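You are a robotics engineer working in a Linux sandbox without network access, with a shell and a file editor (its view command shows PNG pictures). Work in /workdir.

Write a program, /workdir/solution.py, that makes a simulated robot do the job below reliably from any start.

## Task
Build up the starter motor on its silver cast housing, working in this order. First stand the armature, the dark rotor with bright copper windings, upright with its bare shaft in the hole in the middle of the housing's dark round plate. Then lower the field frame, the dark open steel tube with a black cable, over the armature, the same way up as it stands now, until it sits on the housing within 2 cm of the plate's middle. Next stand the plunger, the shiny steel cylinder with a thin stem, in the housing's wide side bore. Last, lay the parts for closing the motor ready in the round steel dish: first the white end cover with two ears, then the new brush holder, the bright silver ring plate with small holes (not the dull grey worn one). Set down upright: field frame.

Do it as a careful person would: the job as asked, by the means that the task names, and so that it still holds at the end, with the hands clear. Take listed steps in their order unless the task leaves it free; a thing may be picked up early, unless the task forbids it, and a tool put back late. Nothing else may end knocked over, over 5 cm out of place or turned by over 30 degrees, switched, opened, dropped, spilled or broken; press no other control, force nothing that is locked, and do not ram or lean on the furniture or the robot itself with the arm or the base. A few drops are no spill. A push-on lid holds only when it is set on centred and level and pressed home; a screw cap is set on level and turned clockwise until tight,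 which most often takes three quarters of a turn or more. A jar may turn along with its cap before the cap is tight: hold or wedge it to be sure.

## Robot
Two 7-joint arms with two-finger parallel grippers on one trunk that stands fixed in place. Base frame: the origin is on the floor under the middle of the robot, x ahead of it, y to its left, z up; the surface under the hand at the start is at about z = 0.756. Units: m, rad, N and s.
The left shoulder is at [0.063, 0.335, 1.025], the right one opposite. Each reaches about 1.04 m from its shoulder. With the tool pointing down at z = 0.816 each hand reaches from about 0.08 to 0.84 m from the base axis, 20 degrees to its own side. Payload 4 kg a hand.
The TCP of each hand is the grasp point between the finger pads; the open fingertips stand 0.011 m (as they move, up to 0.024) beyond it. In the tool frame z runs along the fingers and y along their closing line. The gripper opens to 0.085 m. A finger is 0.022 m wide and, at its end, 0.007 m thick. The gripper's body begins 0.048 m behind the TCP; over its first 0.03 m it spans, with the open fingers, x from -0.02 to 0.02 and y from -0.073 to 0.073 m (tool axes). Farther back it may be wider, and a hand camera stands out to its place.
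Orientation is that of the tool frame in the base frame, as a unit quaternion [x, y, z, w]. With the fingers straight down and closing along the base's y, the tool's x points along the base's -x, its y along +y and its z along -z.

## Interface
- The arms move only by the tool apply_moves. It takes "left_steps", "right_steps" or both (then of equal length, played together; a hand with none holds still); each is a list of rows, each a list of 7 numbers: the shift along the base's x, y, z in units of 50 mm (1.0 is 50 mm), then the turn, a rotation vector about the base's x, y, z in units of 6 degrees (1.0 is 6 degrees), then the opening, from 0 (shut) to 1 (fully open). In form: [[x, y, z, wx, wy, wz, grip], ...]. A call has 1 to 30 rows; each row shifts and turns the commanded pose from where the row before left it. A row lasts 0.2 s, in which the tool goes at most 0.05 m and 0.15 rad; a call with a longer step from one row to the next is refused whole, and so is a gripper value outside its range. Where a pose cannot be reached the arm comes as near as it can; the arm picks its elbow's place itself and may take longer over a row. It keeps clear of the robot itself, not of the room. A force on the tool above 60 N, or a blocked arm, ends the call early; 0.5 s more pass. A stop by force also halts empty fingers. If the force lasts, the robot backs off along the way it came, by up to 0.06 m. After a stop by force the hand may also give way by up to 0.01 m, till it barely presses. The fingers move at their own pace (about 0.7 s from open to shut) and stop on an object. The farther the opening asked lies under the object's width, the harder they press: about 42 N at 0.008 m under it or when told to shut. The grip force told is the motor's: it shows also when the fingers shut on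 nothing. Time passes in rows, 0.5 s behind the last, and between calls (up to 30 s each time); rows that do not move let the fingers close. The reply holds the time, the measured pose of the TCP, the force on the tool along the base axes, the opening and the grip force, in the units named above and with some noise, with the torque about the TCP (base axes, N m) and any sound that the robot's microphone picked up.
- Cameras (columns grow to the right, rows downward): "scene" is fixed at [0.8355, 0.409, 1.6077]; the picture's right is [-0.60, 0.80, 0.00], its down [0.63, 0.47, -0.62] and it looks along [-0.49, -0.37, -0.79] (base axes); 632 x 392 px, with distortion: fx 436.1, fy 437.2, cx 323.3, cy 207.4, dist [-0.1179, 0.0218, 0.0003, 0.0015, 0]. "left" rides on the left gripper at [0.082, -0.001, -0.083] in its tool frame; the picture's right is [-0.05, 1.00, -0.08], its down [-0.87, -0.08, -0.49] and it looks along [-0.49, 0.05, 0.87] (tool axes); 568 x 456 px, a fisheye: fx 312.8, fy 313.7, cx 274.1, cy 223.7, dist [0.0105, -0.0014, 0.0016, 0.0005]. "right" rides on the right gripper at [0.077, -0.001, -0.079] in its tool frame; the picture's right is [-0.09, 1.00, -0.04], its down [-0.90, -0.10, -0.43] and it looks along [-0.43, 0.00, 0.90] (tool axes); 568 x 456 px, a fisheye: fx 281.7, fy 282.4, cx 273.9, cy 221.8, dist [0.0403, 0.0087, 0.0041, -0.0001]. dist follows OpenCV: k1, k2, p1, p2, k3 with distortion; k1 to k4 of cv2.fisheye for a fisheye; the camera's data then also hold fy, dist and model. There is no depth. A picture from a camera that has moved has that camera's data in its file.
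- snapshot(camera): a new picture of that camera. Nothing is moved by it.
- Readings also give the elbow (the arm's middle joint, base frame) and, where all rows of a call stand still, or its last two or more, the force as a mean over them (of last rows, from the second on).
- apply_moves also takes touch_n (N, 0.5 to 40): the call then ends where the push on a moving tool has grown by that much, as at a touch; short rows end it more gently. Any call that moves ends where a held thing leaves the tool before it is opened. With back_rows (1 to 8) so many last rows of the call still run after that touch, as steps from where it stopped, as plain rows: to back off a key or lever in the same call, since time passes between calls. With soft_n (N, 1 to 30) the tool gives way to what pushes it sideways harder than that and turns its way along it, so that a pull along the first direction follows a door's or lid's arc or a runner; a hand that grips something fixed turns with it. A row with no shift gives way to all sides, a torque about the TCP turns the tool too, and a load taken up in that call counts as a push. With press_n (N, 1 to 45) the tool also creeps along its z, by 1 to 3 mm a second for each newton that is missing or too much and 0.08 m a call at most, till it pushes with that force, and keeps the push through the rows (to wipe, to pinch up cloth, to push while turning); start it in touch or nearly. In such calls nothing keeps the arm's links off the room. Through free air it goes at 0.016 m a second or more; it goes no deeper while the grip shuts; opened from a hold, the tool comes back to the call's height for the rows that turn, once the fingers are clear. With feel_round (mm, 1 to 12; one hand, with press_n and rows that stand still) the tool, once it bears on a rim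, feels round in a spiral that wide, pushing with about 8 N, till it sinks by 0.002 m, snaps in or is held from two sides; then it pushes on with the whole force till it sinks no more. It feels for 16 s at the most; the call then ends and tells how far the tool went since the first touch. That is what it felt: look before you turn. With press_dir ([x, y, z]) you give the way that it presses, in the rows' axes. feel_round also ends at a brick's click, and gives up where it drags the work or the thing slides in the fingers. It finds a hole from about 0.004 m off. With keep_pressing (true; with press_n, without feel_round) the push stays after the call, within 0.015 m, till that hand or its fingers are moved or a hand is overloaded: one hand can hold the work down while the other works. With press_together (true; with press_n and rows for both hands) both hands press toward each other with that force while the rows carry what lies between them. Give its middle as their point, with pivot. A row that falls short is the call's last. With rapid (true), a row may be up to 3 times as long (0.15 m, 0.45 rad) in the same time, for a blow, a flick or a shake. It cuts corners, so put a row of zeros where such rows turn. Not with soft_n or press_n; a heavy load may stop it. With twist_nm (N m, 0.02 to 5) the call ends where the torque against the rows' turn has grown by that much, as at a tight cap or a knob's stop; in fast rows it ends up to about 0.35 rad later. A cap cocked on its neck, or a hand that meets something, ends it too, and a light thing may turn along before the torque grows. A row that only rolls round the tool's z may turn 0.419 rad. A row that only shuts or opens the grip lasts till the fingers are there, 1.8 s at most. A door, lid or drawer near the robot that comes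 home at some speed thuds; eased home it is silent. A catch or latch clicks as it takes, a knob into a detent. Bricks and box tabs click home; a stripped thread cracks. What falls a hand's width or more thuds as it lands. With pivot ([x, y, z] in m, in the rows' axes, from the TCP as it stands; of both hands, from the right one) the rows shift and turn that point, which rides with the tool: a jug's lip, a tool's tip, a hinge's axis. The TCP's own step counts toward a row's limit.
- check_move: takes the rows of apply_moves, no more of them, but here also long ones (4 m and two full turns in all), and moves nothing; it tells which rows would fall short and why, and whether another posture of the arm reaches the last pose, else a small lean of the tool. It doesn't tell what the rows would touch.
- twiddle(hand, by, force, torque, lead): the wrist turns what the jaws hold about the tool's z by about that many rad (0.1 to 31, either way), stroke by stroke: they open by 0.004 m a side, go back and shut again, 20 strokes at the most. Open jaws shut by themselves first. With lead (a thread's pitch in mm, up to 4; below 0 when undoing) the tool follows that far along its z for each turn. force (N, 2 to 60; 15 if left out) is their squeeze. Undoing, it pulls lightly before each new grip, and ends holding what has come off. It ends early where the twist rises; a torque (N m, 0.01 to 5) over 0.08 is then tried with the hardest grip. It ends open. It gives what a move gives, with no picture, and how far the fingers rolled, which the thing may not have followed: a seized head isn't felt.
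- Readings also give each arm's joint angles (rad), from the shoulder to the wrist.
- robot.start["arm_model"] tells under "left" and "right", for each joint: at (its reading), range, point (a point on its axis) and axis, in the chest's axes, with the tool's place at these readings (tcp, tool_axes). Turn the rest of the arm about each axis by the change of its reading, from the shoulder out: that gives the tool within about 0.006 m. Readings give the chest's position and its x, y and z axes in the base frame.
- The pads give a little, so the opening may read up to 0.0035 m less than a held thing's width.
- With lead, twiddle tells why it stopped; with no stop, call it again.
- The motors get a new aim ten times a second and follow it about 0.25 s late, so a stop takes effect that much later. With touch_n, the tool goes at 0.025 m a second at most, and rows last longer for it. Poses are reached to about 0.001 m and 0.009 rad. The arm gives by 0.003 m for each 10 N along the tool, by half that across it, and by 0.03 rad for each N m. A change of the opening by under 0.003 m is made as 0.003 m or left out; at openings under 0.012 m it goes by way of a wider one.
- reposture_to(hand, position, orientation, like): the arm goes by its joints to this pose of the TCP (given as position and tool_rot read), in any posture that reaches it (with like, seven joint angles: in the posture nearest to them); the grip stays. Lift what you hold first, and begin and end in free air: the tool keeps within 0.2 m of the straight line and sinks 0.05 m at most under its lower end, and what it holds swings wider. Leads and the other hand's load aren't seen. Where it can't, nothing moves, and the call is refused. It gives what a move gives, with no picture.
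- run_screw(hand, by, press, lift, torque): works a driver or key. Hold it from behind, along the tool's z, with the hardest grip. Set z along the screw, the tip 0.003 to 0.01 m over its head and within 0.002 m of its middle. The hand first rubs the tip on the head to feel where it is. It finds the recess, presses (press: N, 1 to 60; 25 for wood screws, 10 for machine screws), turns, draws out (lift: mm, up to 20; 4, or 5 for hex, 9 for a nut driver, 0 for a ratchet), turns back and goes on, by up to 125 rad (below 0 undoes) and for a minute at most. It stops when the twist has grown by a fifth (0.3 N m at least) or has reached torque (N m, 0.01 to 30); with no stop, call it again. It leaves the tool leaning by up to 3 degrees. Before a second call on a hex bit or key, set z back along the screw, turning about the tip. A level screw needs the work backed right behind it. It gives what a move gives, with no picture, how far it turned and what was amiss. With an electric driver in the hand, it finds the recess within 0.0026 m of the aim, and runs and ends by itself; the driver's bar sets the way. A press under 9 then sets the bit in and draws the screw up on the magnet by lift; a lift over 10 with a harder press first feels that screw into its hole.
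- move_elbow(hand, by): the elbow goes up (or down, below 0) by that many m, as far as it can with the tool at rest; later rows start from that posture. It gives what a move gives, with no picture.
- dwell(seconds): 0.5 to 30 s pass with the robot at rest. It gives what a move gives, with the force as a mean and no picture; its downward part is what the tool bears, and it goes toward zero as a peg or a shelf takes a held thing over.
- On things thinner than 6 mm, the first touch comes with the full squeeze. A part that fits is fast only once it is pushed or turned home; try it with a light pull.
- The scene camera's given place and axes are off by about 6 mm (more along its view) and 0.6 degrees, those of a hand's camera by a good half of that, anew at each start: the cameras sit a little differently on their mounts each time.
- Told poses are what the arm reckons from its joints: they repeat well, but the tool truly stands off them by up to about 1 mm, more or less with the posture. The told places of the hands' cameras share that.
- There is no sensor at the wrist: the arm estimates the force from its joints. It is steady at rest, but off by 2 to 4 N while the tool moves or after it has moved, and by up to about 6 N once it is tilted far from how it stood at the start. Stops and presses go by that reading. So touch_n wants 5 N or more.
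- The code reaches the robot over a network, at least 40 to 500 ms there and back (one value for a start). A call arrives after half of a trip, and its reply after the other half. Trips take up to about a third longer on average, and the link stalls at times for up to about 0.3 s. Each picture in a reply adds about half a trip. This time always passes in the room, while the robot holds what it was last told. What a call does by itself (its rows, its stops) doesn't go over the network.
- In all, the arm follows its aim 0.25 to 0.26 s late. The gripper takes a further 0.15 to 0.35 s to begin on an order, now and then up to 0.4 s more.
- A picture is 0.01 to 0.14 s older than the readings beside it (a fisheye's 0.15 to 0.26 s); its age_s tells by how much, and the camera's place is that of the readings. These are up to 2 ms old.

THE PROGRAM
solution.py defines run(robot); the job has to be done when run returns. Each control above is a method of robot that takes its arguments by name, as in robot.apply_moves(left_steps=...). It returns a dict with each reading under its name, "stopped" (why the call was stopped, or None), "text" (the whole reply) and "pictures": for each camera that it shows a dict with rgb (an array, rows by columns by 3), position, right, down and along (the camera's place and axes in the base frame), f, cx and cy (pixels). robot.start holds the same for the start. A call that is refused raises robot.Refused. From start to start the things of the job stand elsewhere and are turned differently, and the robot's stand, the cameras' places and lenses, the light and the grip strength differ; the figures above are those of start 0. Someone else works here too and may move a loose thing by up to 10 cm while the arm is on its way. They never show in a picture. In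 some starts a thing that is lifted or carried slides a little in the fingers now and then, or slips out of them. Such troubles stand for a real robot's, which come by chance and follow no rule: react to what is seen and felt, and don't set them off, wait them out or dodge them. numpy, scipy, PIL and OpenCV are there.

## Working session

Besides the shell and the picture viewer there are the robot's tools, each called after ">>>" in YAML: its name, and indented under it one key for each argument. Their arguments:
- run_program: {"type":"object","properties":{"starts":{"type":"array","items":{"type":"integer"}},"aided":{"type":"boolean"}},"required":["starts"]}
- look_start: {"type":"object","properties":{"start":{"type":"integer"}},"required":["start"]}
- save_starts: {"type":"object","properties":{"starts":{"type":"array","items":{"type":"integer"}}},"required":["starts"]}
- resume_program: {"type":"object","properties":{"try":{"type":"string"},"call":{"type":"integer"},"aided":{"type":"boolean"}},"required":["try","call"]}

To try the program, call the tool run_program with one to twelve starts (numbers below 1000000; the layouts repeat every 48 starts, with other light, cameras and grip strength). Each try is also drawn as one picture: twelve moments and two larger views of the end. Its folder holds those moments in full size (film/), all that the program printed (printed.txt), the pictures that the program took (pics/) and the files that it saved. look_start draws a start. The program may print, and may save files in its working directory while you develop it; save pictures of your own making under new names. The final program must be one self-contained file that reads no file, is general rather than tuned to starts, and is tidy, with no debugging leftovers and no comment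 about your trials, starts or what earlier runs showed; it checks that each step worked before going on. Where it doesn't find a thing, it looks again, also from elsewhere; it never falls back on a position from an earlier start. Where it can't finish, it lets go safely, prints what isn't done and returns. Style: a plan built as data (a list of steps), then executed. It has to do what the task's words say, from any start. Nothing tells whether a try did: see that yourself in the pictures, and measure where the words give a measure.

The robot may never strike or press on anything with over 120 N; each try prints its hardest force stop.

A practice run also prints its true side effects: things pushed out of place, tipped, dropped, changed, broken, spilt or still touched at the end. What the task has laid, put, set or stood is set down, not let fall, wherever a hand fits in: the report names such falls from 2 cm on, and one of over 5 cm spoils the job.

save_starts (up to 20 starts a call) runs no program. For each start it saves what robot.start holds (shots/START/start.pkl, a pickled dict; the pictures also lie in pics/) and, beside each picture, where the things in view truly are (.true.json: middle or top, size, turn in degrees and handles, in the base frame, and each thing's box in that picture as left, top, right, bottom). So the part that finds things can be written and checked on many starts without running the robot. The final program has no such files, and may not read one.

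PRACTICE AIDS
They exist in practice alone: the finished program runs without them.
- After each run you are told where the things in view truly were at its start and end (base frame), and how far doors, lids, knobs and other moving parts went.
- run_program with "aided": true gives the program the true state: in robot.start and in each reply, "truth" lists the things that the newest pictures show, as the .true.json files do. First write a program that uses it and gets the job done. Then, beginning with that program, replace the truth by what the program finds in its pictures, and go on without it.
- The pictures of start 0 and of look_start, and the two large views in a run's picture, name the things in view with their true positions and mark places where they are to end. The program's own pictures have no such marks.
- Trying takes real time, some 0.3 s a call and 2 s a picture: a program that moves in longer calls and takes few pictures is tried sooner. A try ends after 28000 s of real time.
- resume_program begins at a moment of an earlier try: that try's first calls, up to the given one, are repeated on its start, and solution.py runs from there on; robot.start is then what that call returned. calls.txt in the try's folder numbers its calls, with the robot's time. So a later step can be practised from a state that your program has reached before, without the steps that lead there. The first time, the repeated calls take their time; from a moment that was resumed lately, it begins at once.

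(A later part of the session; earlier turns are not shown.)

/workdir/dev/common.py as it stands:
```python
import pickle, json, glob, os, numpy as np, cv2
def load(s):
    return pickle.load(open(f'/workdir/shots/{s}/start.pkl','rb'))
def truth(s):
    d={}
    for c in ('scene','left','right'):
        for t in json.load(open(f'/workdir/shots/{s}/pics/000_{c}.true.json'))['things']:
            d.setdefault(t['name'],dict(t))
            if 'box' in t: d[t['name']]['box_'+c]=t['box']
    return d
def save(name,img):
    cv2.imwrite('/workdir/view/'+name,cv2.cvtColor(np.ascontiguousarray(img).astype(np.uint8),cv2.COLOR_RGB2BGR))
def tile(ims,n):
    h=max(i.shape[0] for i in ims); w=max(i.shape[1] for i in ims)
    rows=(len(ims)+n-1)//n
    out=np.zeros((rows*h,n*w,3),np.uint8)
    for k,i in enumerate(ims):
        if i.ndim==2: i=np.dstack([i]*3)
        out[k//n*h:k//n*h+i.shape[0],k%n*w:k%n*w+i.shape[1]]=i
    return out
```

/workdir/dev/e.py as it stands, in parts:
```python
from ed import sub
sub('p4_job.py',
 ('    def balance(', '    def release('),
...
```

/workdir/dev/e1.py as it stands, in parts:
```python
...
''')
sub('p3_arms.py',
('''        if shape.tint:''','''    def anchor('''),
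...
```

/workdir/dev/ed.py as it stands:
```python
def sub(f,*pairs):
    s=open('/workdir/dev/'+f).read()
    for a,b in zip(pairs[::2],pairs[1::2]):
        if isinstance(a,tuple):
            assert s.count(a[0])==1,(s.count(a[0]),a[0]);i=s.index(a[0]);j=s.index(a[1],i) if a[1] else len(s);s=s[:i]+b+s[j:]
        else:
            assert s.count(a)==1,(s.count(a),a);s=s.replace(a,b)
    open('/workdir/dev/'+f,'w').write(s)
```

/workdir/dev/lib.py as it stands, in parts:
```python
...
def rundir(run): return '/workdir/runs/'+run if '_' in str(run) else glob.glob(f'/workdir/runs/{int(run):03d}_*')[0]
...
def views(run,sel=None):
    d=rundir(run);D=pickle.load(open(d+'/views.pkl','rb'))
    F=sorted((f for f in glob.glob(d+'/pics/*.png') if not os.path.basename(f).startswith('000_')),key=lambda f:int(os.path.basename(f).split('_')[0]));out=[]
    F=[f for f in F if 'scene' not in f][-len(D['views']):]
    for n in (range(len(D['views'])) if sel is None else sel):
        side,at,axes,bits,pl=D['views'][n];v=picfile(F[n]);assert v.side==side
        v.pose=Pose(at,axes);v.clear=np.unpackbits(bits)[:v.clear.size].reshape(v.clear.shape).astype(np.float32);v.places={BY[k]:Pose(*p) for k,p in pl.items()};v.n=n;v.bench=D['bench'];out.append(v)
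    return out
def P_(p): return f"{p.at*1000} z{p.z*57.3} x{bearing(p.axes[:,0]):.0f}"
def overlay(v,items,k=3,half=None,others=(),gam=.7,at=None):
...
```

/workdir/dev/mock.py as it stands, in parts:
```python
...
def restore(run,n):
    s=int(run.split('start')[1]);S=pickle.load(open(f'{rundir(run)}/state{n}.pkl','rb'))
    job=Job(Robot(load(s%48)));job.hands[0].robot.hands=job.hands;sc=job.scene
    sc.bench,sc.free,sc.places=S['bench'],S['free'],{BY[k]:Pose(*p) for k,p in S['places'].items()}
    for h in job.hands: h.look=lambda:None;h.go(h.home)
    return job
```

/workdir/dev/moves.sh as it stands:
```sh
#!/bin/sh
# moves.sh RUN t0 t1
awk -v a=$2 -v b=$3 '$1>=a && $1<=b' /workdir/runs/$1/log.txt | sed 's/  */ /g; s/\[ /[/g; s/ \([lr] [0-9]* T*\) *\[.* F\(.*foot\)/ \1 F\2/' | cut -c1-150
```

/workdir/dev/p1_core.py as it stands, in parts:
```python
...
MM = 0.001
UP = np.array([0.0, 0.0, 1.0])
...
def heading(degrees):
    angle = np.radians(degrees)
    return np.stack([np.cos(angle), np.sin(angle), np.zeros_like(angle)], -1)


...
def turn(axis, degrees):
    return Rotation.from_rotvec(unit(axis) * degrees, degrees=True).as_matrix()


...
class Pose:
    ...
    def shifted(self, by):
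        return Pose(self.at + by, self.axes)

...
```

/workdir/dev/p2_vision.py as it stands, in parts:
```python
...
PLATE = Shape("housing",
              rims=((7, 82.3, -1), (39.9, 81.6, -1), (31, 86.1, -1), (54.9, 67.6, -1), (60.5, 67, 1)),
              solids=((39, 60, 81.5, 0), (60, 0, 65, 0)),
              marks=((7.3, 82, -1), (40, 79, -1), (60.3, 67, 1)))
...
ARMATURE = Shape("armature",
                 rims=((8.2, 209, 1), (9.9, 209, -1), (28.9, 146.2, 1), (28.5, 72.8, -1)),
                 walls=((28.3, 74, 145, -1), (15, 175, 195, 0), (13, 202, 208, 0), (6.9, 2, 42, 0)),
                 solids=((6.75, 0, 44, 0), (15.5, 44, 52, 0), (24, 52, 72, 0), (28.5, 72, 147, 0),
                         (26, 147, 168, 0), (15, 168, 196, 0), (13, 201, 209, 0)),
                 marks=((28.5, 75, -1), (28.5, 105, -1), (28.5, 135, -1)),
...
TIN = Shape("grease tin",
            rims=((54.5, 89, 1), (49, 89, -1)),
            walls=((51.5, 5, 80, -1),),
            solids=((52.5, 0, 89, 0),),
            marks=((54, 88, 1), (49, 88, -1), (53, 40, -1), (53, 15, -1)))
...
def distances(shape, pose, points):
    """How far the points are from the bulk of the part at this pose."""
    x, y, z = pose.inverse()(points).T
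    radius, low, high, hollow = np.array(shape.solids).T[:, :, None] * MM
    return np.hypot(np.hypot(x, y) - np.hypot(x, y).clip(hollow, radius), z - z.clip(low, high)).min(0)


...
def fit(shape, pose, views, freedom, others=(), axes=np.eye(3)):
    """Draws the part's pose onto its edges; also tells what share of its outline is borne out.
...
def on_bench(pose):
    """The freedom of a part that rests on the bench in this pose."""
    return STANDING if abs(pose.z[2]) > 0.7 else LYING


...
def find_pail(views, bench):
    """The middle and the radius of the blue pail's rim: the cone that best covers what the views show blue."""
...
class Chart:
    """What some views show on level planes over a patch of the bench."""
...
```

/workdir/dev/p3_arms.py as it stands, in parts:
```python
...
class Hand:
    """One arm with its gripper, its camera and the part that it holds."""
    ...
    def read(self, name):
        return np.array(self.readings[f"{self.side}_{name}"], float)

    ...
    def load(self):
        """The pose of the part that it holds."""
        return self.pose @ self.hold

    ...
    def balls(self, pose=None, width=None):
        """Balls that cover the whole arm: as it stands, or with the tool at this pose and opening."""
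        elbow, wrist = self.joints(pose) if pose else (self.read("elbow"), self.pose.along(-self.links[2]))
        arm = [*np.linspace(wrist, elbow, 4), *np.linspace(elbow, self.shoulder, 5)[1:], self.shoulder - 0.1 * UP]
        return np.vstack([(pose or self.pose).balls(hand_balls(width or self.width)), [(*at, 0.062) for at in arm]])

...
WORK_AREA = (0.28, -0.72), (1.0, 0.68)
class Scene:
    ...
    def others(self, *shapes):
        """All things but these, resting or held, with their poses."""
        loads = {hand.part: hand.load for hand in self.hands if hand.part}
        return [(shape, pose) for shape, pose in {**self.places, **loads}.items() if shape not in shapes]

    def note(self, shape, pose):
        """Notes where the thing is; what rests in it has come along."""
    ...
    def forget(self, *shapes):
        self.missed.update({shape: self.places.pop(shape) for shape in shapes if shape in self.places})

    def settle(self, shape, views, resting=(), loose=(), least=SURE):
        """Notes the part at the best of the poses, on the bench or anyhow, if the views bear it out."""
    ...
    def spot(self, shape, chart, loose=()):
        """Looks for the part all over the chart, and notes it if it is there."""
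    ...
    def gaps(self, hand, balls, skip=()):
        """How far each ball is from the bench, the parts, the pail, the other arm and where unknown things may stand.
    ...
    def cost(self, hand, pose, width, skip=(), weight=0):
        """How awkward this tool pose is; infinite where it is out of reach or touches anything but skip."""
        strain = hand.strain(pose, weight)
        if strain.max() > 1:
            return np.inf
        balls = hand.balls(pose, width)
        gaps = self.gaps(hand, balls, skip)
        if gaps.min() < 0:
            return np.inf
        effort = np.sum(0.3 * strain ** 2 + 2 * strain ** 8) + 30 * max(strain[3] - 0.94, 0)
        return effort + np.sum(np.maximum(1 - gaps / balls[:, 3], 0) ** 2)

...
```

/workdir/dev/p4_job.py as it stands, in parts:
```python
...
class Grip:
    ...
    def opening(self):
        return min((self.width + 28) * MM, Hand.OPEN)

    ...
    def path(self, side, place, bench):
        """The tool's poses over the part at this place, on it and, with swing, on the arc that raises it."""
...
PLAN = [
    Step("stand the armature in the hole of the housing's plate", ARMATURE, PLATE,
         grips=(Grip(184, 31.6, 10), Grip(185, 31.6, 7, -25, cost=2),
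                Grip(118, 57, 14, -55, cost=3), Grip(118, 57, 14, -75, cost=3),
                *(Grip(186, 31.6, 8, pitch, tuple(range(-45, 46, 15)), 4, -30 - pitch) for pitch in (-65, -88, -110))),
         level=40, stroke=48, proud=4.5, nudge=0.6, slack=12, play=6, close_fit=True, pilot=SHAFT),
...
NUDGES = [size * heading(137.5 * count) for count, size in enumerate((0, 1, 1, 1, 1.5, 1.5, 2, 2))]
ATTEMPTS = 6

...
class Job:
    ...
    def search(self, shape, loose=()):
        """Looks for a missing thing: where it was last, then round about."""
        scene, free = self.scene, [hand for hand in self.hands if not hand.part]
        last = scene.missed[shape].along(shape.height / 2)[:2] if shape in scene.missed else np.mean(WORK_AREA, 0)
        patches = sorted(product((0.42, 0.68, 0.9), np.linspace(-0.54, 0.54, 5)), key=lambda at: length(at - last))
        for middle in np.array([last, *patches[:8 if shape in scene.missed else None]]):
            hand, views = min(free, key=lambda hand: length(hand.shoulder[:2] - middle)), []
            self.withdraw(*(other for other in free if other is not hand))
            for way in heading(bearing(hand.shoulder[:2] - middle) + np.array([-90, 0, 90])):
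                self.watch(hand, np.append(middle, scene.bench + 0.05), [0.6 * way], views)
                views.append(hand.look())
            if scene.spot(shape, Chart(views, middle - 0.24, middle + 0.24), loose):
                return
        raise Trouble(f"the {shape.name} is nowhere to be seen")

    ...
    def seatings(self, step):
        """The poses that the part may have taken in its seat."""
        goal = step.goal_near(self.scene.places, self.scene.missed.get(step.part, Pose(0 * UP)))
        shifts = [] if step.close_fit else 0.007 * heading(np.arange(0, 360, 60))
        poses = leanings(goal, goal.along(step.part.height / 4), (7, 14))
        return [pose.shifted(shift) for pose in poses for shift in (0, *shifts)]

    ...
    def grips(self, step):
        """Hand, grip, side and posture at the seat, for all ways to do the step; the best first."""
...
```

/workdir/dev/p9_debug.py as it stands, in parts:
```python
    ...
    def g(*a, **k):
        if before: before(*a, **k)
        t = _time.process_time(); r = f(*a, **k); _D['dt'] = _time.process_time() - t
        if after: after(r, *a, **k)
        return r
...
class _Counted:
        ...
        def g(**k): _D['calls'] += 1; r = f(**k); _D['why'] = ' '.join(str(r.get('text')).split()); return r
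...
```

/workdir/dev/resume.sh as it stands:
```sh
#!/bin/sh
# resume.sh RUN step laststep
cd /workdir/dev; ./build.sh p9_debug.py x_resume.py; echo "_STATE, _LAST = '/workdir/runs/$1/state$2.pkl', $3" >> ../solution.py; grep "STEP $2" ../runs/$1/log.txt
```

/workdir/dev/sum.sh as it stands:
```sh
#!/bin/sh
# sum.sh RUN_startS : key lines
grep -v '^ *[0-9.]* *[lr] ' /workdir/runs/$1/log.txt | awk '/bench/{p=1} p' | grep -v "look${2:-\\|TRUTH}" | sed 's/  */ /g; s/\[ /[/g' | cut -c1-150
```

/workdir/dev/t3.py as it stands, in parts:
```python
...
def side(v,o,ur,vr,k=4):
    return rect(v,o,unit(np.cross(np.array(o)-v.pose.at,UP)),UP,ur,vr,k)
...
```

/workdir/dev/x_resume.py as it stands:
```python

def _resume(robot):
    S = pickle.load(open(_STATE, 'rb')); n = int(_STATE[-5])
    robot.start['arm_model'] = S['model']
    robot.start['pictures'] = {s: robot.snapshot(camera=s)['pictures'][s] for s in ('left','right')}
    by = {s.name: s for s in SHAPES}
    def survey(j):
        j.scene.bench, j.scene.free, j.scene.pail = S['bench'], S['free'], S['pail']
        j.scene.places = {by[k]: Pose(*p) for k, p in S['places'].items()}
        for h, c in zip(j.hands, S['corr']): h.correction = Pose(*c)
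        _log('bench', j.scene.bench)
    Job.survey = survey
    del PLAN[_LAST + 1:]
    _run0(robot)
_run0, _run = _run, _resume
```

```bash
cd /workdir/dev; nproc; (for k in 0 1 2 3; do OMP_NUM_THREADS=1 python3 mock.py $(seq $k 4 47) > /tmp/m$k.txt & done; wait); cat /tmp/m?.txt | sort -n | awk -F'|' '{print $1 "|" $2, (NF<6?$0:""), ($0~/TROUBLE/?"TROUBLE":"")}' | sed 's/  */ /g; s/ p.*|/ /' | paste - - | cut -c1-150
```

```text
2
 0  r 0 0/ 0 0.2> 30/ 0 0.6 w -90/70 L0.7 g6 	 1  r 0 0/ 0 0.2> 30/ 0 0.4 w -90/55 L0.5 g3 
 2  r 0 -15/ 0 0.3> 15/ 0 0.8 w -60/55 L0.9 g3 	 3  r-25 -15/25 0.2> 30/25 0.4 w -60/70 L0.2 g7 
 4  r 0 -15/ 0 0.3> 15/ 0 0.4 w -60/55 L0.5 g3 	 5  r 0 0/ 0 0.9> 30/ 0 0.7 w -90/55 L0.7 g3 
 6  r 0 -15/ 0 0.2> 15/ 0 0.6 w -90/55 L0.6 g4 	 7  r 0 -15/ 0 0.3> 30/ 0 0.7 w -90/55 L0.8 g3 
 8  r 0 0/ 0 0.4> 15/ 0 0.8 w -60/55 L1.0 g3 	 9  r 0 0/ 0 0.7> 30/ 0 0.8 w -90/70 L0.9 g4 
10  r 0 0/ 0 0.4> 15/ 0 0.9 w -60/55 L0.9 g4 	11  r 0 0/ 0 0.5> 30/ 0 1.0 w -60/55 L1.2 g3 
12  r 0 -15/ 0 0.5> 30/ 0 0.7 w -30/55 L0.9 g3 	13  r 0 0/ 0 0.2> 15/ 0 0.6 w -60/55 L0.6 g3 
14  r 0 0/ 0 0.5> 30/ 0 0.6 w -90/70 L0.6 g6 	15  r 0 -15/ 0 0.2> 15/ 0 0.6 w -60/55 L0.7 g5 
16  r 0 -30/ 0 0.5> 15/ 0 0.6 w -90/70 L0.7 g7 	17  r 0 -30/ 0 0.2> 15/ 0 0.4 w -90/70 L0.5 g4 
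18  r 0 0/ 0 0.2> 30/ 0 1.2 w -30/55 L1.2 g3 	19  r 0 -15/ 0 0.3> 30/ 0 0.6 w -30/55 L0.6 g3 
20  r 0 0/ 0 0.5> 15/ 0 0.5 w -90/70 L0.5 g7 	21  r 0 -15/ 0 0.2> 15/ 0 0.7 w -90/70 L0.7 g8 
22  r 0 0/ 0 0.2> 30/ 0 0.5 w -30/55 L0.5 g3 	23  r 0 -15/ 0 0.2> 30/ 0 0.7 w -30/55 L0.9 g3 
24  r 0 -15/ 0 0.2> 15/ 0 0.5 w -90/70 L0.5 g5 	25  r 0 0/ 0 0.3> 15/ 0 0.8 w -60/55 L0.8 g5 
26  r 0 -15/ 0 0.4> 15/ 0 0.8 w -60/70 L0.9 g8 	27  r 0 -15/ 0 0.3> 15/ 0 0.6 w -90/70 L0.7 g7 
28  r 0 -15/ 0 0.2> 30/ 0 0.9 w -30/55 L1.0 g3 	29  r 0 0/ 0 0.3> 30/ 0 1.6 w -30/55 L2.0 g3 
30  r 0 15/ 0 0.2> 30/ 0 1.5 w -60/55 L1.8 g3 	31  r 0 -15/ 0 0.8> 15/ 0 0.8 w -90/70 L0.8 g3 
32  r 0 -15/ 0 0.4> 30/ 0 0.5 w -30/55 L0.7 g3 	33  r 0 -15/ 0 0.2> 15/ 0 0.5 w -90/70 L0.5 g7 
34  r 0 -15/ 0 0.2> 30/ 0 0.7 w -90/55 L0.8 g3 	35  r 0 -15/ 0 0.2> 15/ 0 0.9 w -60/70 L0.9 g7 
36  r 0 0/ 0 0.4> 30/ 0 1.4 w -60/70 L1.5 g8 	37  r 0 -30/ 0 0.3> 15/ 0 0.7 w -90/70 L0.8 g7 
38  r 0 -15/ 0 0.3> 15/ 0 1.2 w -60/55 L1.3 g5 	39  r 0 -15/ 0 0.2> 15/ 0 0.6 w -90/70 L0.6 g5 
40  r 0 15/ 0 0.2> 30/ 0 0.9 w -90/55 L1.0 g3 	41  r 0 0/ 0 0.7> 30/ 0 1.7 w -60/70 L2.2 g6 
43  r 0 -15/ 0 0.3> 15/ 0 0.5 w -90/70 L0.5 g7 	45  r 0 0/ 0 0.2> 30/ 0 1.0 w -60/55 L1.2 g4 
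46  r 0 0/ 0 0.2> 30/ 0 0.8 w -90/55 L0.8 g3 	47  r 0 -15/ 0 0.2> 15/ 0 0.8 w -60/55 L0.8 g3 
```

```bash
cd /workdir/dev; cat > t23.py <<'E'
from mock import *
run='038_start120';job=restore(run,0);sc=job.scene;S=views(run,range(14));b=sc.bench
sc.pail=find_pail(S,b);print(sc.spot(TIN,Chart(S,*WORK_AREA)),P_(sc.places[TIN]),sc.free)
D=pickle.load(open(rundir(run)+'/state0.pkl','rb'));D['pail']=sc.pail;D['places'][TIN.name]=(sc.places[TIN].at,sc.places[TIN].axes);D['free']=sc.free;pickle.dump(D,open(rundir(run)+'/state0.pkl','wb'))
for c,a in (((.642,-.428),37),((.631,-.415),37),((.5,-.3),0),((.5,-.3),90),((.5,-.3),180),((.5,-.3),270),((.8,-.2),0),((.8,-.2),90),((.8,-.2),180),((.8,-.2),270)):
    sc.note(ARMATURE,Pose(np.array([*c,b+.0285])-.1055*heading(a),turn(UP,a)@turn([0,1,0],90)))
    t=time.time();G=job.grips(PLAN[0]);print(c,a,len(G),[(h.side[0],g.height,g.pitch,s) for h,g,s,_ in G[:24:3]],f'{time.time()-t:.1f}s')
E
python3 t23.py
```

```text
True [ 725.5 -455.7  755.4] z[ 0.  -0.  57.3] x-0 [-0.6  0.4]
(0.642, -0.428) 37 0 [] 0.2s
(0.631, -0.415) 37 15 [('r', 186, -110, -30), ('r', 186, -88, -30), ('r', 186, -88, -45), ('r', 186, -65, -30), ('r', 186, -65, -15)] 0.3s
(0.5, -0.3) 0 63 [('r', 118, -75, 0), ('r', 118, -75, 15), ('r', 118, -75, 345), ('r', 118, -55, 0), ('r', 118, -55, 15), ('r', 118, -55, 345), ('r', 186, -65, 0), ('r', 186, -88, -15)] 0.5s
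(0.5, -0.3) 90 30 [('r', 118, -75, 345), ('r', 118, -75, 0), ('r', 186, -110, -15), ('r', 186, -110, -15), ('r', 186, -110, -15), ('r', 186, -88, -30), ('r', 186, -88, -15), ('r', 186, -110, 30)] 0.4s
(0.5, -0.3) 180 3 [('r', 118, -55, 15)] 0.2s
(0.5, -0.3) 270 63 [('r', 118, -55, 15), ('r', 118, -55, 0), ('r', 118, -75, 15), ('r', 118, -75, 0), ('r', 118, -55, 345), ('r', 118, -75, 345), ('r', 186, -65, -15), ('r', 186, -65, 30)] 0.6s
(0.8, -0.2) 0 0 [] 0.2s
(0.8, -0.2) 90 0 [] 0.1s
(0.8, -0.2) 180 0 [] 0.2s
(0.8, -0.2) 270 0 [] 0.1s
```

```bash
cd /workdir/dev; python3 - <<'E'
from ed import sub
sub('p4_job.py',"return min((self.width + 28) * MM, Hand.OPEN)","return min((self.width + (16 if self.swing else 28)) * MM, Hand.OPEN)")
E
cat > t24.py <<'E'
from mock import *
run='038_start120';job=restore(run,0);sc=job.scene;b=sc.bench;sc.pail=pickle.load(open(rundir(run)+'/state0.pkl','rb'))['pail']
def opt(c,a):
    p=Pose(np.array([*c,b+.0285])-.1055*heading(a),turn(UP,a)@turn([0,1,0],90));sc.note(ARMATURE,p)
    if min(distances(s,q,p(np.outer([.02,.08,.14,.2],UP))).min() for s,q in sc.others(ARMATURE))<.02: return None
    return job.grips(PLAN[0])
print([(h.side[0],g.height,g.pitch,s) for h,g,s,_ in opt((.642,-.428),37)[::3]]);print(P_(sc.places[PLATE]))
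for x in (.74,.66,.58,.5,.42):
    print(x,*[''.join('#' if (G:=opt((x,y),a)) is None else '.' if not G else 'p' if G[0][1].swing else 'c' for a in range(0,360,30)) for y in (-.1,-.2,-.3,-.4,-.5,-.6)])
E
python3 t24.py
```

```text
[]
[ 547.6 -144.4  755.4] z[-0.  -0.  57.3] x-0
0.74 ..ppccc.cc.p ..pccc.cccpp .pp#cc.cc#pp ############ ############ ...##.cc.#..
0.66 ###p.c###ccp #ppp###ccc## ppcccc.cccpp #pp####..### ####.#####p# pp#cc.cccppp
0.58 ############ ############ ccc##c.cc#cc pccccc.cccc# ##ccccc#cccp pcccc.ccccpp
0.5 ############ ############ cc####cccc#c cccccccccccc cccccccccccc ccccc.cccccc
0.42 ###cc####cc# #####c###### ccc##ccc###c cccccccccccc cccccccccccc cccccccccccc
```

```bash
cd /workdir/dev; cat > t25.py <<'E'
from mock import *
run='038_start120';job=restore(run,0);sc=job.scene;b=sc.bench;sc.pail=pickle.load(open(rundir(run)+'/state0.pkl','rb'))['pail']
V=views(run,[15,16,17]);sc.forget(ARMATURE);m=np.array([.456,-.311]);print(sc.spot(ARMATURE,Chart(V,m-.24,m+.24),job.seatings(PLAN[0])),P_(sc.places[ARMATURE]))
h=job.hands[1]
def show():
  for g in PLAN[0].grips[4:]:
    print(g.pitch,[(s,*[round(1000*min(sc.gaps(h,h.balls(p,g.opening),(ARMATURE,)).min() for p in P)) for P in (g.path(s,sc.places[ARMATURE],b)[1:2],g.path(s,sc.places[ARMATURE],b)[2:])]) for s in g.sides[:4]])
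show()
for s,p in sc.others(ARMATURE):
    q,sh=fit(s,p,V,on_bench(p),sc.others(s));print(s.name,(q.at-p.at)*1000,round(sh,2))
    if s is TIN: sc.note(s,q)
show()
E
python3 t25.py
```

```text
True [ 557.2 -492.8  783.9] z[45.8 34.4  0. ] x37
-65 [(-45, 0, -3), (-30, -4, -4), (-15, -4, -7), (0, -12, -7)]
-88 [(-45, -1, -4), (-30, -4, -5), (-15, -13, -7), (0, -13, -7)]
-110 [(-45, -3, -4), (-30, -7, -7), (-15, -13, -7), (0, -13, -9)]
housing [3.3 4.3 0. ] 0.81
side bore [-1.5  3.   0. ] 0.84
field frame [0.2 1.2 0. ] 0.8
end cover [-18.9 -12.4  -0. ] 0.65
brush holder [0.4 0.4 0. ] 0.92
dish [1.1 0.2 0. ] 0.83
plunger [0.1 0.7 0. ] 0.75
grease tin [ 4.7 -4.5  0. ] 0.97
-65 [(-45, 1, 3), (-30, 2, -1), (-15, -1, -3), (0, -8, -5)]
-88 [(-45, 3, 1), (-30, 0, -2), (-15, -7, -4), (0, -13, -7)]
-110 [(-45, 2, 0), (-30, -1, -2), (-15, -13, -6), (0, -13, -9)]
```

```bash
cd /workdir/dev; python3 - <<'E'
from ed import sub
sub('p4_job.py',"""            if scene.spot(shape, Chart(views, middle - 0.24, middle + 0.24), loose):
""","""            chart = Chart(views, middle - 0.24, middle + 0.24)
            if TIN in scene.places:  # a falling part may have pushed it
                scene.settle(TIN, views, [scene.places[TIN].shifted(0.01 * nudge) for nudge in NUDGES])
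            if scene.spot(shape, chart, loose):
""","ATTEMPTS = 6","ATTEMPTS = 8")
sub('p4_job.py',"""            chart = Chart(views, middle - 0.24, middle + 0.24)
""","","if scene.spot(shape, chart, loose):","if scene.spot(shape, Chart(views, middle - 0.24, middle + 0.24), loose):")
sub('p3_arms.py',"""        if gaps.min() < 0:
            return np.inf
""","""        if gaps.min() < -0.005:
            return np.inf
""","return effort + np.sum(np.maximum(1 - gaps / balls[:, 3], 0) ** 2)","return effort + np.sum(np.maximum(1 - gaps / balls[:, 3], 0) ** 2) + 20 * (gaps.min() < 0)",
"out of reach or touches anything but skip","out of reach or runs into anything but skip")
E
python3 t24.py; ./resume.sh 038_start120 0 0; sed -n 104,110p ../runs/038_start120/calls.txt | cut -c1-150; grep -n "def _resume" -A3 x_resume.py | head -1
```

```text
[('r', 186, -88, -45), ('r', 186, -65, -45), ('r', 186, -110, -45), ('r', 186, -88, -30), ('r', 186, -65, -30)]
[ 547.6 -144.4  755.4] z[-0.  -0.  57.3] x-0
0.74 ..ppcccccccp ..pcccccccpp .pp#cc.cc#pp ############ ############ ...##cccc#..
0.66 ###p.c###ccp #ppp###ccc## ppcccc.cccpp #pp####c.### ####.#####p# pp#cc.cccppp
0.58 ############ ############ ccc##c.cc#cc pcccccccccc# ##ccccc#cccp pcccc.ccccpp
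0.5 ############ ############ cc####cccc#c cccccccccccc cccccccccccc ccccc.cccccc
0.42 ###cc####cc# #####c###### ccc##ccc###c cccccccccccc cccccccccccc cccccccccccc
1531 /workdir/solution.py
  61.5 STEP 0 armature call 33
104 226.8 s check_move
105 231.3 s apply_moves
106 231.5 s snapshot
107 231.9 s check_move
108 234.3 s apply_moves
109 234.5 s snapshot
110 237.8 s check_move
2:def _resume(robot):
```

```bash
cd /workdir/dev; sed -n 42,52p ../runs/038_start120/calls.txt | cut -c1-150
```

```text
42 101.7 s apply_moves
43 103.6 s apply_moves
44 105.5 s apply_moves
45 108.2 s apply_moves
46 108.5 s check_move
47 111.6 s apply_moves
48 113.5 s apply_moves
49 115.7 s apply_moves
50 118.2 s apply_moves
51 118.6 s check_move
52 123.1 s apply_moves
```

>>> resume_program:
  try: "038_start120"
  call: 50
  aided: true

```text
start 120: the program ran to its end; ended at 1161 s after 622 calls; force stops 0; side effects: none; picture: runs/043_start120/film.png
truly, at the start (base frame, m): armature middle [0.407, -0.403, 0.86], turned 134.0 degrees; housing bearing bore top [0.548, -0.144, 0.795], turned -94.0 degrees; field frame middle [0.584, 0.097, 0.822], turned -2.0 degrees; field frame seat top [0.548, -0.144, 0.837], turned -94.0 degrees; solenoid plunger middle [0.409, -0.231, 0.766], turned -92.0 degrees; plunger bore top [0.511, -0.035, 0.773], turned -94.0 degrees; end cover middle [0.647, 0.262, 0.774], turned 165.0 degrees; screw dish top [0.488, 0.275, 0.769], turned -82.0 degrees; brush holder middle [0.458, 0.109, 0.764], turned 130.0 degrees; number one carbon brush middle [0.445, 0.125, 0.763], slid to -0.0 (shut 0.0, open 0.007); number four carbon brush middle [0.474, 0.122, 0.763], slid to -0.0 (shut 0.0, open 0.007); steel parts dish middle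 [0.488, 0.275, 0.776], turned -82.0 degrees; drive housing middle [0.533, -0.097, 0.798], turned -94.0 degrees; field lead middle [0.634, 0.055, 0.796]
truly, at the end (base frame, m): armature middle [0.549, -0.141, 0.9], turned -138.0 degrees; housing bearing bore top [0.55, -0.141, 0.795], turned -93.0 degrees; field frame middle [0.584, 0.097, 0.822], turned -2.0 degrees; field frame seat top [0.55, -0.141, 0.837], turned -93.0 degrees; solenoid plunger middle [0.409, -0.231, 0.766], turned -92.0 degrees; plunger bore top [0.511, -0.032, 0.773], turned -93.0 degrees; end cover middle [0.647, 0.262, 0.774], turned 165.0 degrees; screw dish top [0.488, 0.275, 0.769], turned -82.0 degrees; brush holder middle [0.458, 0.109, 0.764], turned 130.0 degrees; empty pail middle [0.55, 0.669, 0.879], turned 67.0 degrees
truly, parts that move: number one carbon brush slides from 0 (shut) to 7 (open) mm: -0 at the start, -0 to -0 on the way, -0 at the end; number four carbon brush slides from 0 (shut) to 7 (open) mm: -0 at the start, -0 to -0 on the way, -0 at the end; empty pail handle turns from 0 (shut) to 236 (open) degrees: -0 at the start, -0 to -0 on the way, -0 at the end; shift lever turns from 0 (shut) to 25 (open) degrees: -0 at the start, -0 to -0 on the way, -0 at the end; scrap pail handle turns from 0 (shut) to 236 (open) degrees: -0 at the start, -0 to -0 on the way, -0 at the end; number three carbon brush slides from 0 (shut) to 7 (open) mm: -0 at the start, -0 to -0 on the way, -0 at the end; number two carbon brush slides from 0 (shut) to 7 (open) mm: -0 at the start, -0 to -0 on the way, -0 at the end
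stand the armature in the hole of the housing's plate: the armature is not where it was
stand the armature in the hole of the housing's plate: the armature is not where it was
stand the armature in the hole of the housing's plate: the armature does not go down into its seat
stand the armature in the hole of the housing's plate: the armature does not go down into its seat
stand the armature in the hole of the housing's plate: the armature does not go down into its seat
stand the armature in the hole of the housing's plate: the armature does not go down into its seat
done: stand the armature in the hole of the housing's plate
```

```bash
cd /workdir/dev; ./sum.sh 043_start120 " " | head -70
```

```text
 118.2 bench 0.7554186475329849
 118.2 STEP 0 armature call 2
 128.2 GRIP armature right 184 0 345 [406.6 -402.9 952.3] z[-0. 0. -57.3] x-15 1.3s
 128.2 TROUBLE the armature is not where it was [0.11]
 128.2 SEARCH armature
 142.9 settle grease tin [730. -460. 755.4] z[-0. -0. 57.3] x0 [0.97, 0.97, 0.97, 0.97, 0.36, 0.33] 0.2s
 142.9 settle armature [559.5 -491.3 779.5] z[45.2 34.8 5.3] x37 [0.61, 0.61, 0.52, 0.52, 0.44, 0.42] 2.7s
 142.9 TRUTH armature [0.642, -0.428, 0.784] 127.0 90 [0.748, 0.82]
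 156.9 GRIP armature right 186 -88 -45 [699.5 -370.3 807.2] z[26.1 -31. -40.5] x36 0.4s
 156.9 TROUBLE the armature is not where it was [0.43]
 156.9 SEARCH armature
 170.8 settle grease tin [729.5 -460.9 755.4] z[-0. -0. 57.3] x0 [0.95, 0.95, 0.95, 0.94, 0.29, 0.21] 0.2s
 170.8 settle armature [558.5 -492.5 783.9] z[45.6 34.7 0. ] x37 [0.64, 0.63, 0.57, 0.54, 0.48, 0.47] 2.7s
 170.8 TRUTH armature [0.642, -0.428, 0.784] 127.0 90 [0.748, 0.82]
 185.6 GRIP armature right 186 -110 -45 [696.4 -375.1 793.8] z[38.7 -18.4 -38.1] x52 0.3s
 185.6 confirm armature [0.63] [-0.6 -1.8 -0. ]
 185.6 TRUTH armature [0.642, -0.428, 0.784] 127.0 90 [0.748, 0.82]
 220.7 confirm housing [0.78] [1.6 4.8 -0. ]
 220.7 TRUTH field frame seat [0.551, -0.14, 0.837] -91.0
 220.7 hold [-89.4 -1.5 176. ] z[28.5 0.1 -49.7] x-49 -> [-89.4 -1.5 176. ] z[28.5 0.1 -49.7] x-49 [0.47, 0.46, 0.41, 0.4, 0.4, 0.39]
 220.7 TRUTH armature [0.532, -0.15, 0.97] -137.0 5 [0.862, 1.079]
 220.7 pilot [0. 0. 0.] [0.31] seat [549.2 -139.6 755.4]
 245.6 confirm housing [0.75] [0. 0.1 -0. ]
 245.6 TRUTH field frame seat [0.551, -0.14, 0.837] -91.0
 245.6 hold [-89.4 -1.5 176. ] z[28.5 0.1 -49.7] x-49 -> [-89.4 -1.5 176. ] z[28.5 0.1 -49.7] x-49 [0.44, 0.41, 0.4, 0.4, 0.39, 0.39]
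 245.6 TRUTH armature [0.54, -0.144, 0.95] -138.0 1 [0.844, 1.056]
 245.6 pilot [0. 0. 0.] [0.41] seat [549.2 -139.5 755.4]
 266.9 confirm housing [0.76] [0. -0. -0.]
 266.9 TRUTH field frame seat [0.551, -0.14, 0.837] -91.0
 266.9 hold [-89.4 -1.5 176. ] z[28.5 0.1 -49.7] x-49 -> [-89.4 -1.5 176. ] z[28.5 0.1 -49.7] x-49 [0.42, 0.42, 0.39, 0.39, 0.39, 0.39]
 266.9 TRUTH armature [0.538, -0.142, 0.95] -138.0 1 [0.844, 1.056]
 266.9 pilot [0. 0. 0.] [0.38] seat [549.3 -139.5 755.4]
 291.5 confirm housing [0.76] [-0. -0. -0.]
 291.5 TRUTH field frame seat [0.551, -0.14, 0.837] -91.0
 291.5 hold [-89.4 -1.5 176. ] z[28.5 0.1 -49.7] x-49 -> [-89.4 -1.5 176. ] z[28.5 0.1 -49.7] x-49 [0.44, 0.42, 0.42, 0.41, 0.39, 0.38]
 291.5 TRUTH armature [0.541, -0.144, 0.949] -138.0 0 [0.843, 1.055]
 291.5 pilot [0. 0. 0.] [0.37] seat [549.2 -139.5 755.4]
 319.0 confirm housing [0.75] [0. 0. -0.]
 319.0 TRUTH field frame seat [0.551, -0.14, 0.837] -91.0
 319.0 hold [-89.4 -1.5 176. ] z[28.5 0.1 -49.7] x-49 -> [-89.4 -1.5 176. ] z[28.5 0.1 -49.7] x-49 [0.47, 0.45, 0.43, 0.42, 0.42, 0.41]
 319.0 TRUTH armature [0.54, -0.143, 0.949] -138.0 1 [0.843, 1.055]
 319.0 pilot [0. 0. 0.] [0.37] seat [549.3 -139.5 755.4]
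 343.0 confirm housing [0.76] [-0. -0. -0.]
 343.0 TRUTH field frame seat [0.551, -0.14, 0.837] -91.0
 343.0 hold [-89.4 -1.5 176. ] z[28.5 0.1 -49.7] x-49 -> [-89.4 -1.5 176. ] z[28.5 0.1 -49.7] x-49 [0.45, 0.43, 0.41, 0.4, 0.4, 0.39]
 343.0 TRUTH armature [0.538, -0.142, 0.95] -138.0 1 [0.844, 1.056]
 343.0 pilot [0. 0. 0.] [0.42] seat [549.3 -139.5 755.4]
 367.8 confirm housing [0.72] [0. 0. -0.]
 367.8 TRUTH field frame seat [0.551, -0.14, 0.837] -91.0
 367.8 hold [-89.4 -1.5 176. ] z[28.5 0.1 -49.7] x-49 -> [-89.4 -1.5 176. ] z[28.5 0.1 -49.7] x-49 [0.44, 0.4, 0.4, 0.4, 0.4, 0.4]
 367.8 TRUTH armature [0.541, -0.143, 0.949] -138.0 0 [0.843, 1.055]
 367.8 pilot [2. 1. 0.] [0.46] seat [549.3 -139.5 755.4]
 392.2 confirm housing [0.72] [-0. 0. -0.]
 392.2 TRUTH field frame seat [0.551, -0.14, 0.837] -91.0
 392.2 hold [-87.5 -1.9 177.1] z[28.5 0.1 -49.7] x-49 -> [-87.5 -1.9 177.1] z[28.5 0.1 -49.7] x-49 [0.43, 0.42, 0.41, 0.4, 0.4, 0.4]
 392.2 TRUTH armature [0.538, -0.142, 0.95] -138.0 1 [0.844, 1.056]
 392.2 pilot [0. 0. 0.] [0.29] seat [549.2 -139.5 755.4]
 416.4 TROUBLE the armature does not go down into its seat [549.7 -141.1 852.3] []
 429.3 confirm housing [0.71] [-0. 0.1 -0. ]
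 429.3 TRUTH field frame seat [0.551, -0.14, 0.837] -91.0
 429.3 hold [-87.5 -1.9 177.1] z[28.5 0.1 -49.7] x-49 -> [-87.5 -1.9 177.1] z[28.5 0.1 -49.7] x-49 [0.46, 0.46, 0.42, 0.41, 0.4, 0.4]
 429.3 TRUTH armature [0.538, -0.145, 0.966] -138.0 1 [0.86, 1.071]
 429.3 pilot [1.8 0.8 -0. ] [0.53] seat [549.2 -139.4 755.4]
 457.3 confirm housing [0.74] [0. -0.1 -0. ]
 457.3 TRUTH field frame seat [0.551, -0.14, 0.837] -91.0
 457.3 hold [-85.8 -2.3 178. ] z[28.5 0.1 -49.7] x-49 -> [-85.8 -2.3 178. ] z[28.5 0.1 -49.7] x-49 [0.47, 0.45, 0.44, 0.43, 0.42, 0.42]
 457.3 TRUTH armature [0.538, -0.145, 0.95] -139.0 2 [0.844, 1.057]
 457.3 pilot [0. 0. 0.] [0.29] seat [549.2 -139.5 755.4]
 488.1 confirm housing [0.76] [0. 0.1 -0. ]
 488.1 TRUTH field frame seat [0.551, -0.14, 0.837] -91.0
```

```bash
cd /workdir/dev; ./sum.sh 043_start120 " " | grep -v "confirm\|seat" | sed -n '40,200p' | grep hold | awk '{print $1,$10,$11,$12,$13,$14,$15,$17,$18}' | uniq -f1 -w25 | head -20; ./moves.sh 043_start120 185 221; cat > t26.py <<'E'
from lib import *
import re
L=open(rundir('043_start120')+'/log.txt').read();ns=[int(n) for n in re.findall(r'(?:220\.7|245\.6) +look (\d+)',L)];print(ns)
V=views('043_start120',ns)
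save('a.png',tile([overlay(v,[(ARMATURE,v.places[ARMATURE])],k=2,half=200) for v in V],2))
E
python3 t26.py
```

```text
543.0 -> [-85.8 -2.3 178.1] z[28.5 0.1 x-49 [0.46,
595.0 -> [-88.1 -1.8 176.8] z[28.5 0.1 x-49 [0.45,
667.3 -> [-87.2 -2. 177.3] z[28.5 0.1 x-49 [0.48,
719.3 -> [-88.4 -1.8 176.6] z[28.5 0.1 x-49 [0.45,
767.4 -> [-94.1 -1.8 186.6] z[28.5 0.1 x-49 [0.45,
817.2 x-49 -> [-93.3 -2. 187. ] 0.1 -49.7]
876.4 -> [-94.1 -1.8 186.6] z[28.5 0.1 x-49 [0.45,
920.4 x-49 -> [-95. -1.6 186. ] 0.1 -49.7]
1037.4 -> [-97.3 -1.1 184.7] z[28.5 0.1 x-49 [0.43,
1075.3 x-49 -> [-101.3 -0.5 183.2] z[28.9 -49.5] x-49
1099.1 -> [-112.7 -0.2 178.2] z[31. 0.1 x-50 [0.51,
1106.4 -> [-112.3 -0.4 178. ] z[31. -48.2] x-50
1127.7 -> [-112.5 -1.2 180.2] z[31.1 0.1 x-50 [0.46,
 185.6 r 16 [675.8 -348.9 826.3] z[38.6 -18.7 -38. ] x52 F [-0.1 0.3 0.6] w48.1 e20/50 
 185.6 GRIP armature right 186 -110 -45 [696.4 -375.1 793.8] z[38.7 -18.4 -38.1] x52 0.3s
 185.6 look 8 right
 185.6 confirm armature [0.63] [-0.6 -1.8 -0. ]
 185.6 TRUTH armature [0.642, -0.428, 0.784] 127.0 90 [0.748, 0.82]
 187.6 r 5 [681.8 -358.7 818.5] z[38.4 -18.5 -38.3] x51 F [-2.6 0.2 1.1] w48.5 e19/50 
 190.2 r 9 T [696.6 -377.8 793.9] z[38.7 -18.5 -38. ] x52 F [-1. 1.5 3.4] w48.1 e20/47 
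 191.5 r 3 [696.6 -377.7 794.2] z[38.7 -18.5 -38. ] x52 F [-1. 1.3 3.5] w48.1 e20/47 
 193.4 r 4 [696.1 -376.1 794.3] z[38.6 -18.6 -38.1] x52 F [-1.8 3.8 0.9] w37.6 e20/47 
 195.4 r 4 [697.2 -375.7 795.1] z[38.6 -18.4 -38.1] x52 F [-1.2 3.1 1. ] w31.5 e20/47 
 206.0 r 46 [550.7 -501.1 956.6] z[22.9 16.9 -49.7] x37 F [0.2 1.2 -9.4] w31.5 e15/60 
 208.7 r 10 [550.3 -501.1 986.9] z[22.8 16.9 -49.7] x37 F [-0.7 -0.3 -11.7] w31.5 e15/61 
 215.2 r 27  F [-1.8 2.8 -10.3] w31.5 e5/68 foot [547.6 -143.7 869. ] z[-0.1 -0.2 57.3] x60 
 220.7 l 19 [504.2 -29.4 932.8] z[23.5 -40.5 -33. ] x-60 F [0. -1.6 -0.8] w85.1 e1/64 
 220.7 look 9 right
 220.7 look 10 left
 220.7 confirm housing [0.78] [1.6 4.8 -0. ]
 220.7 TRUTH field frame seat [0.551, -0.14, 0.837] -91.0
 220.7 hold [-89.4 -1.5 176. ] z[28.5 0.1 -49.7] x-49 -> [-89.4 -1.5 176. ] z[28.5 0.1 -49.7] x-49 [0.47, 0.46, 0.41, 0.4, 0.4, 0.39]
 220.7 TRUTH armature [0.532, -0.15, 0.97] -137.0 5 [0.862, 1.079]
 220.7 pilot [0. 0. 0.] [0.31] seat [549.2 -139.6 755.4]
[9, 10, 11, 12]
```

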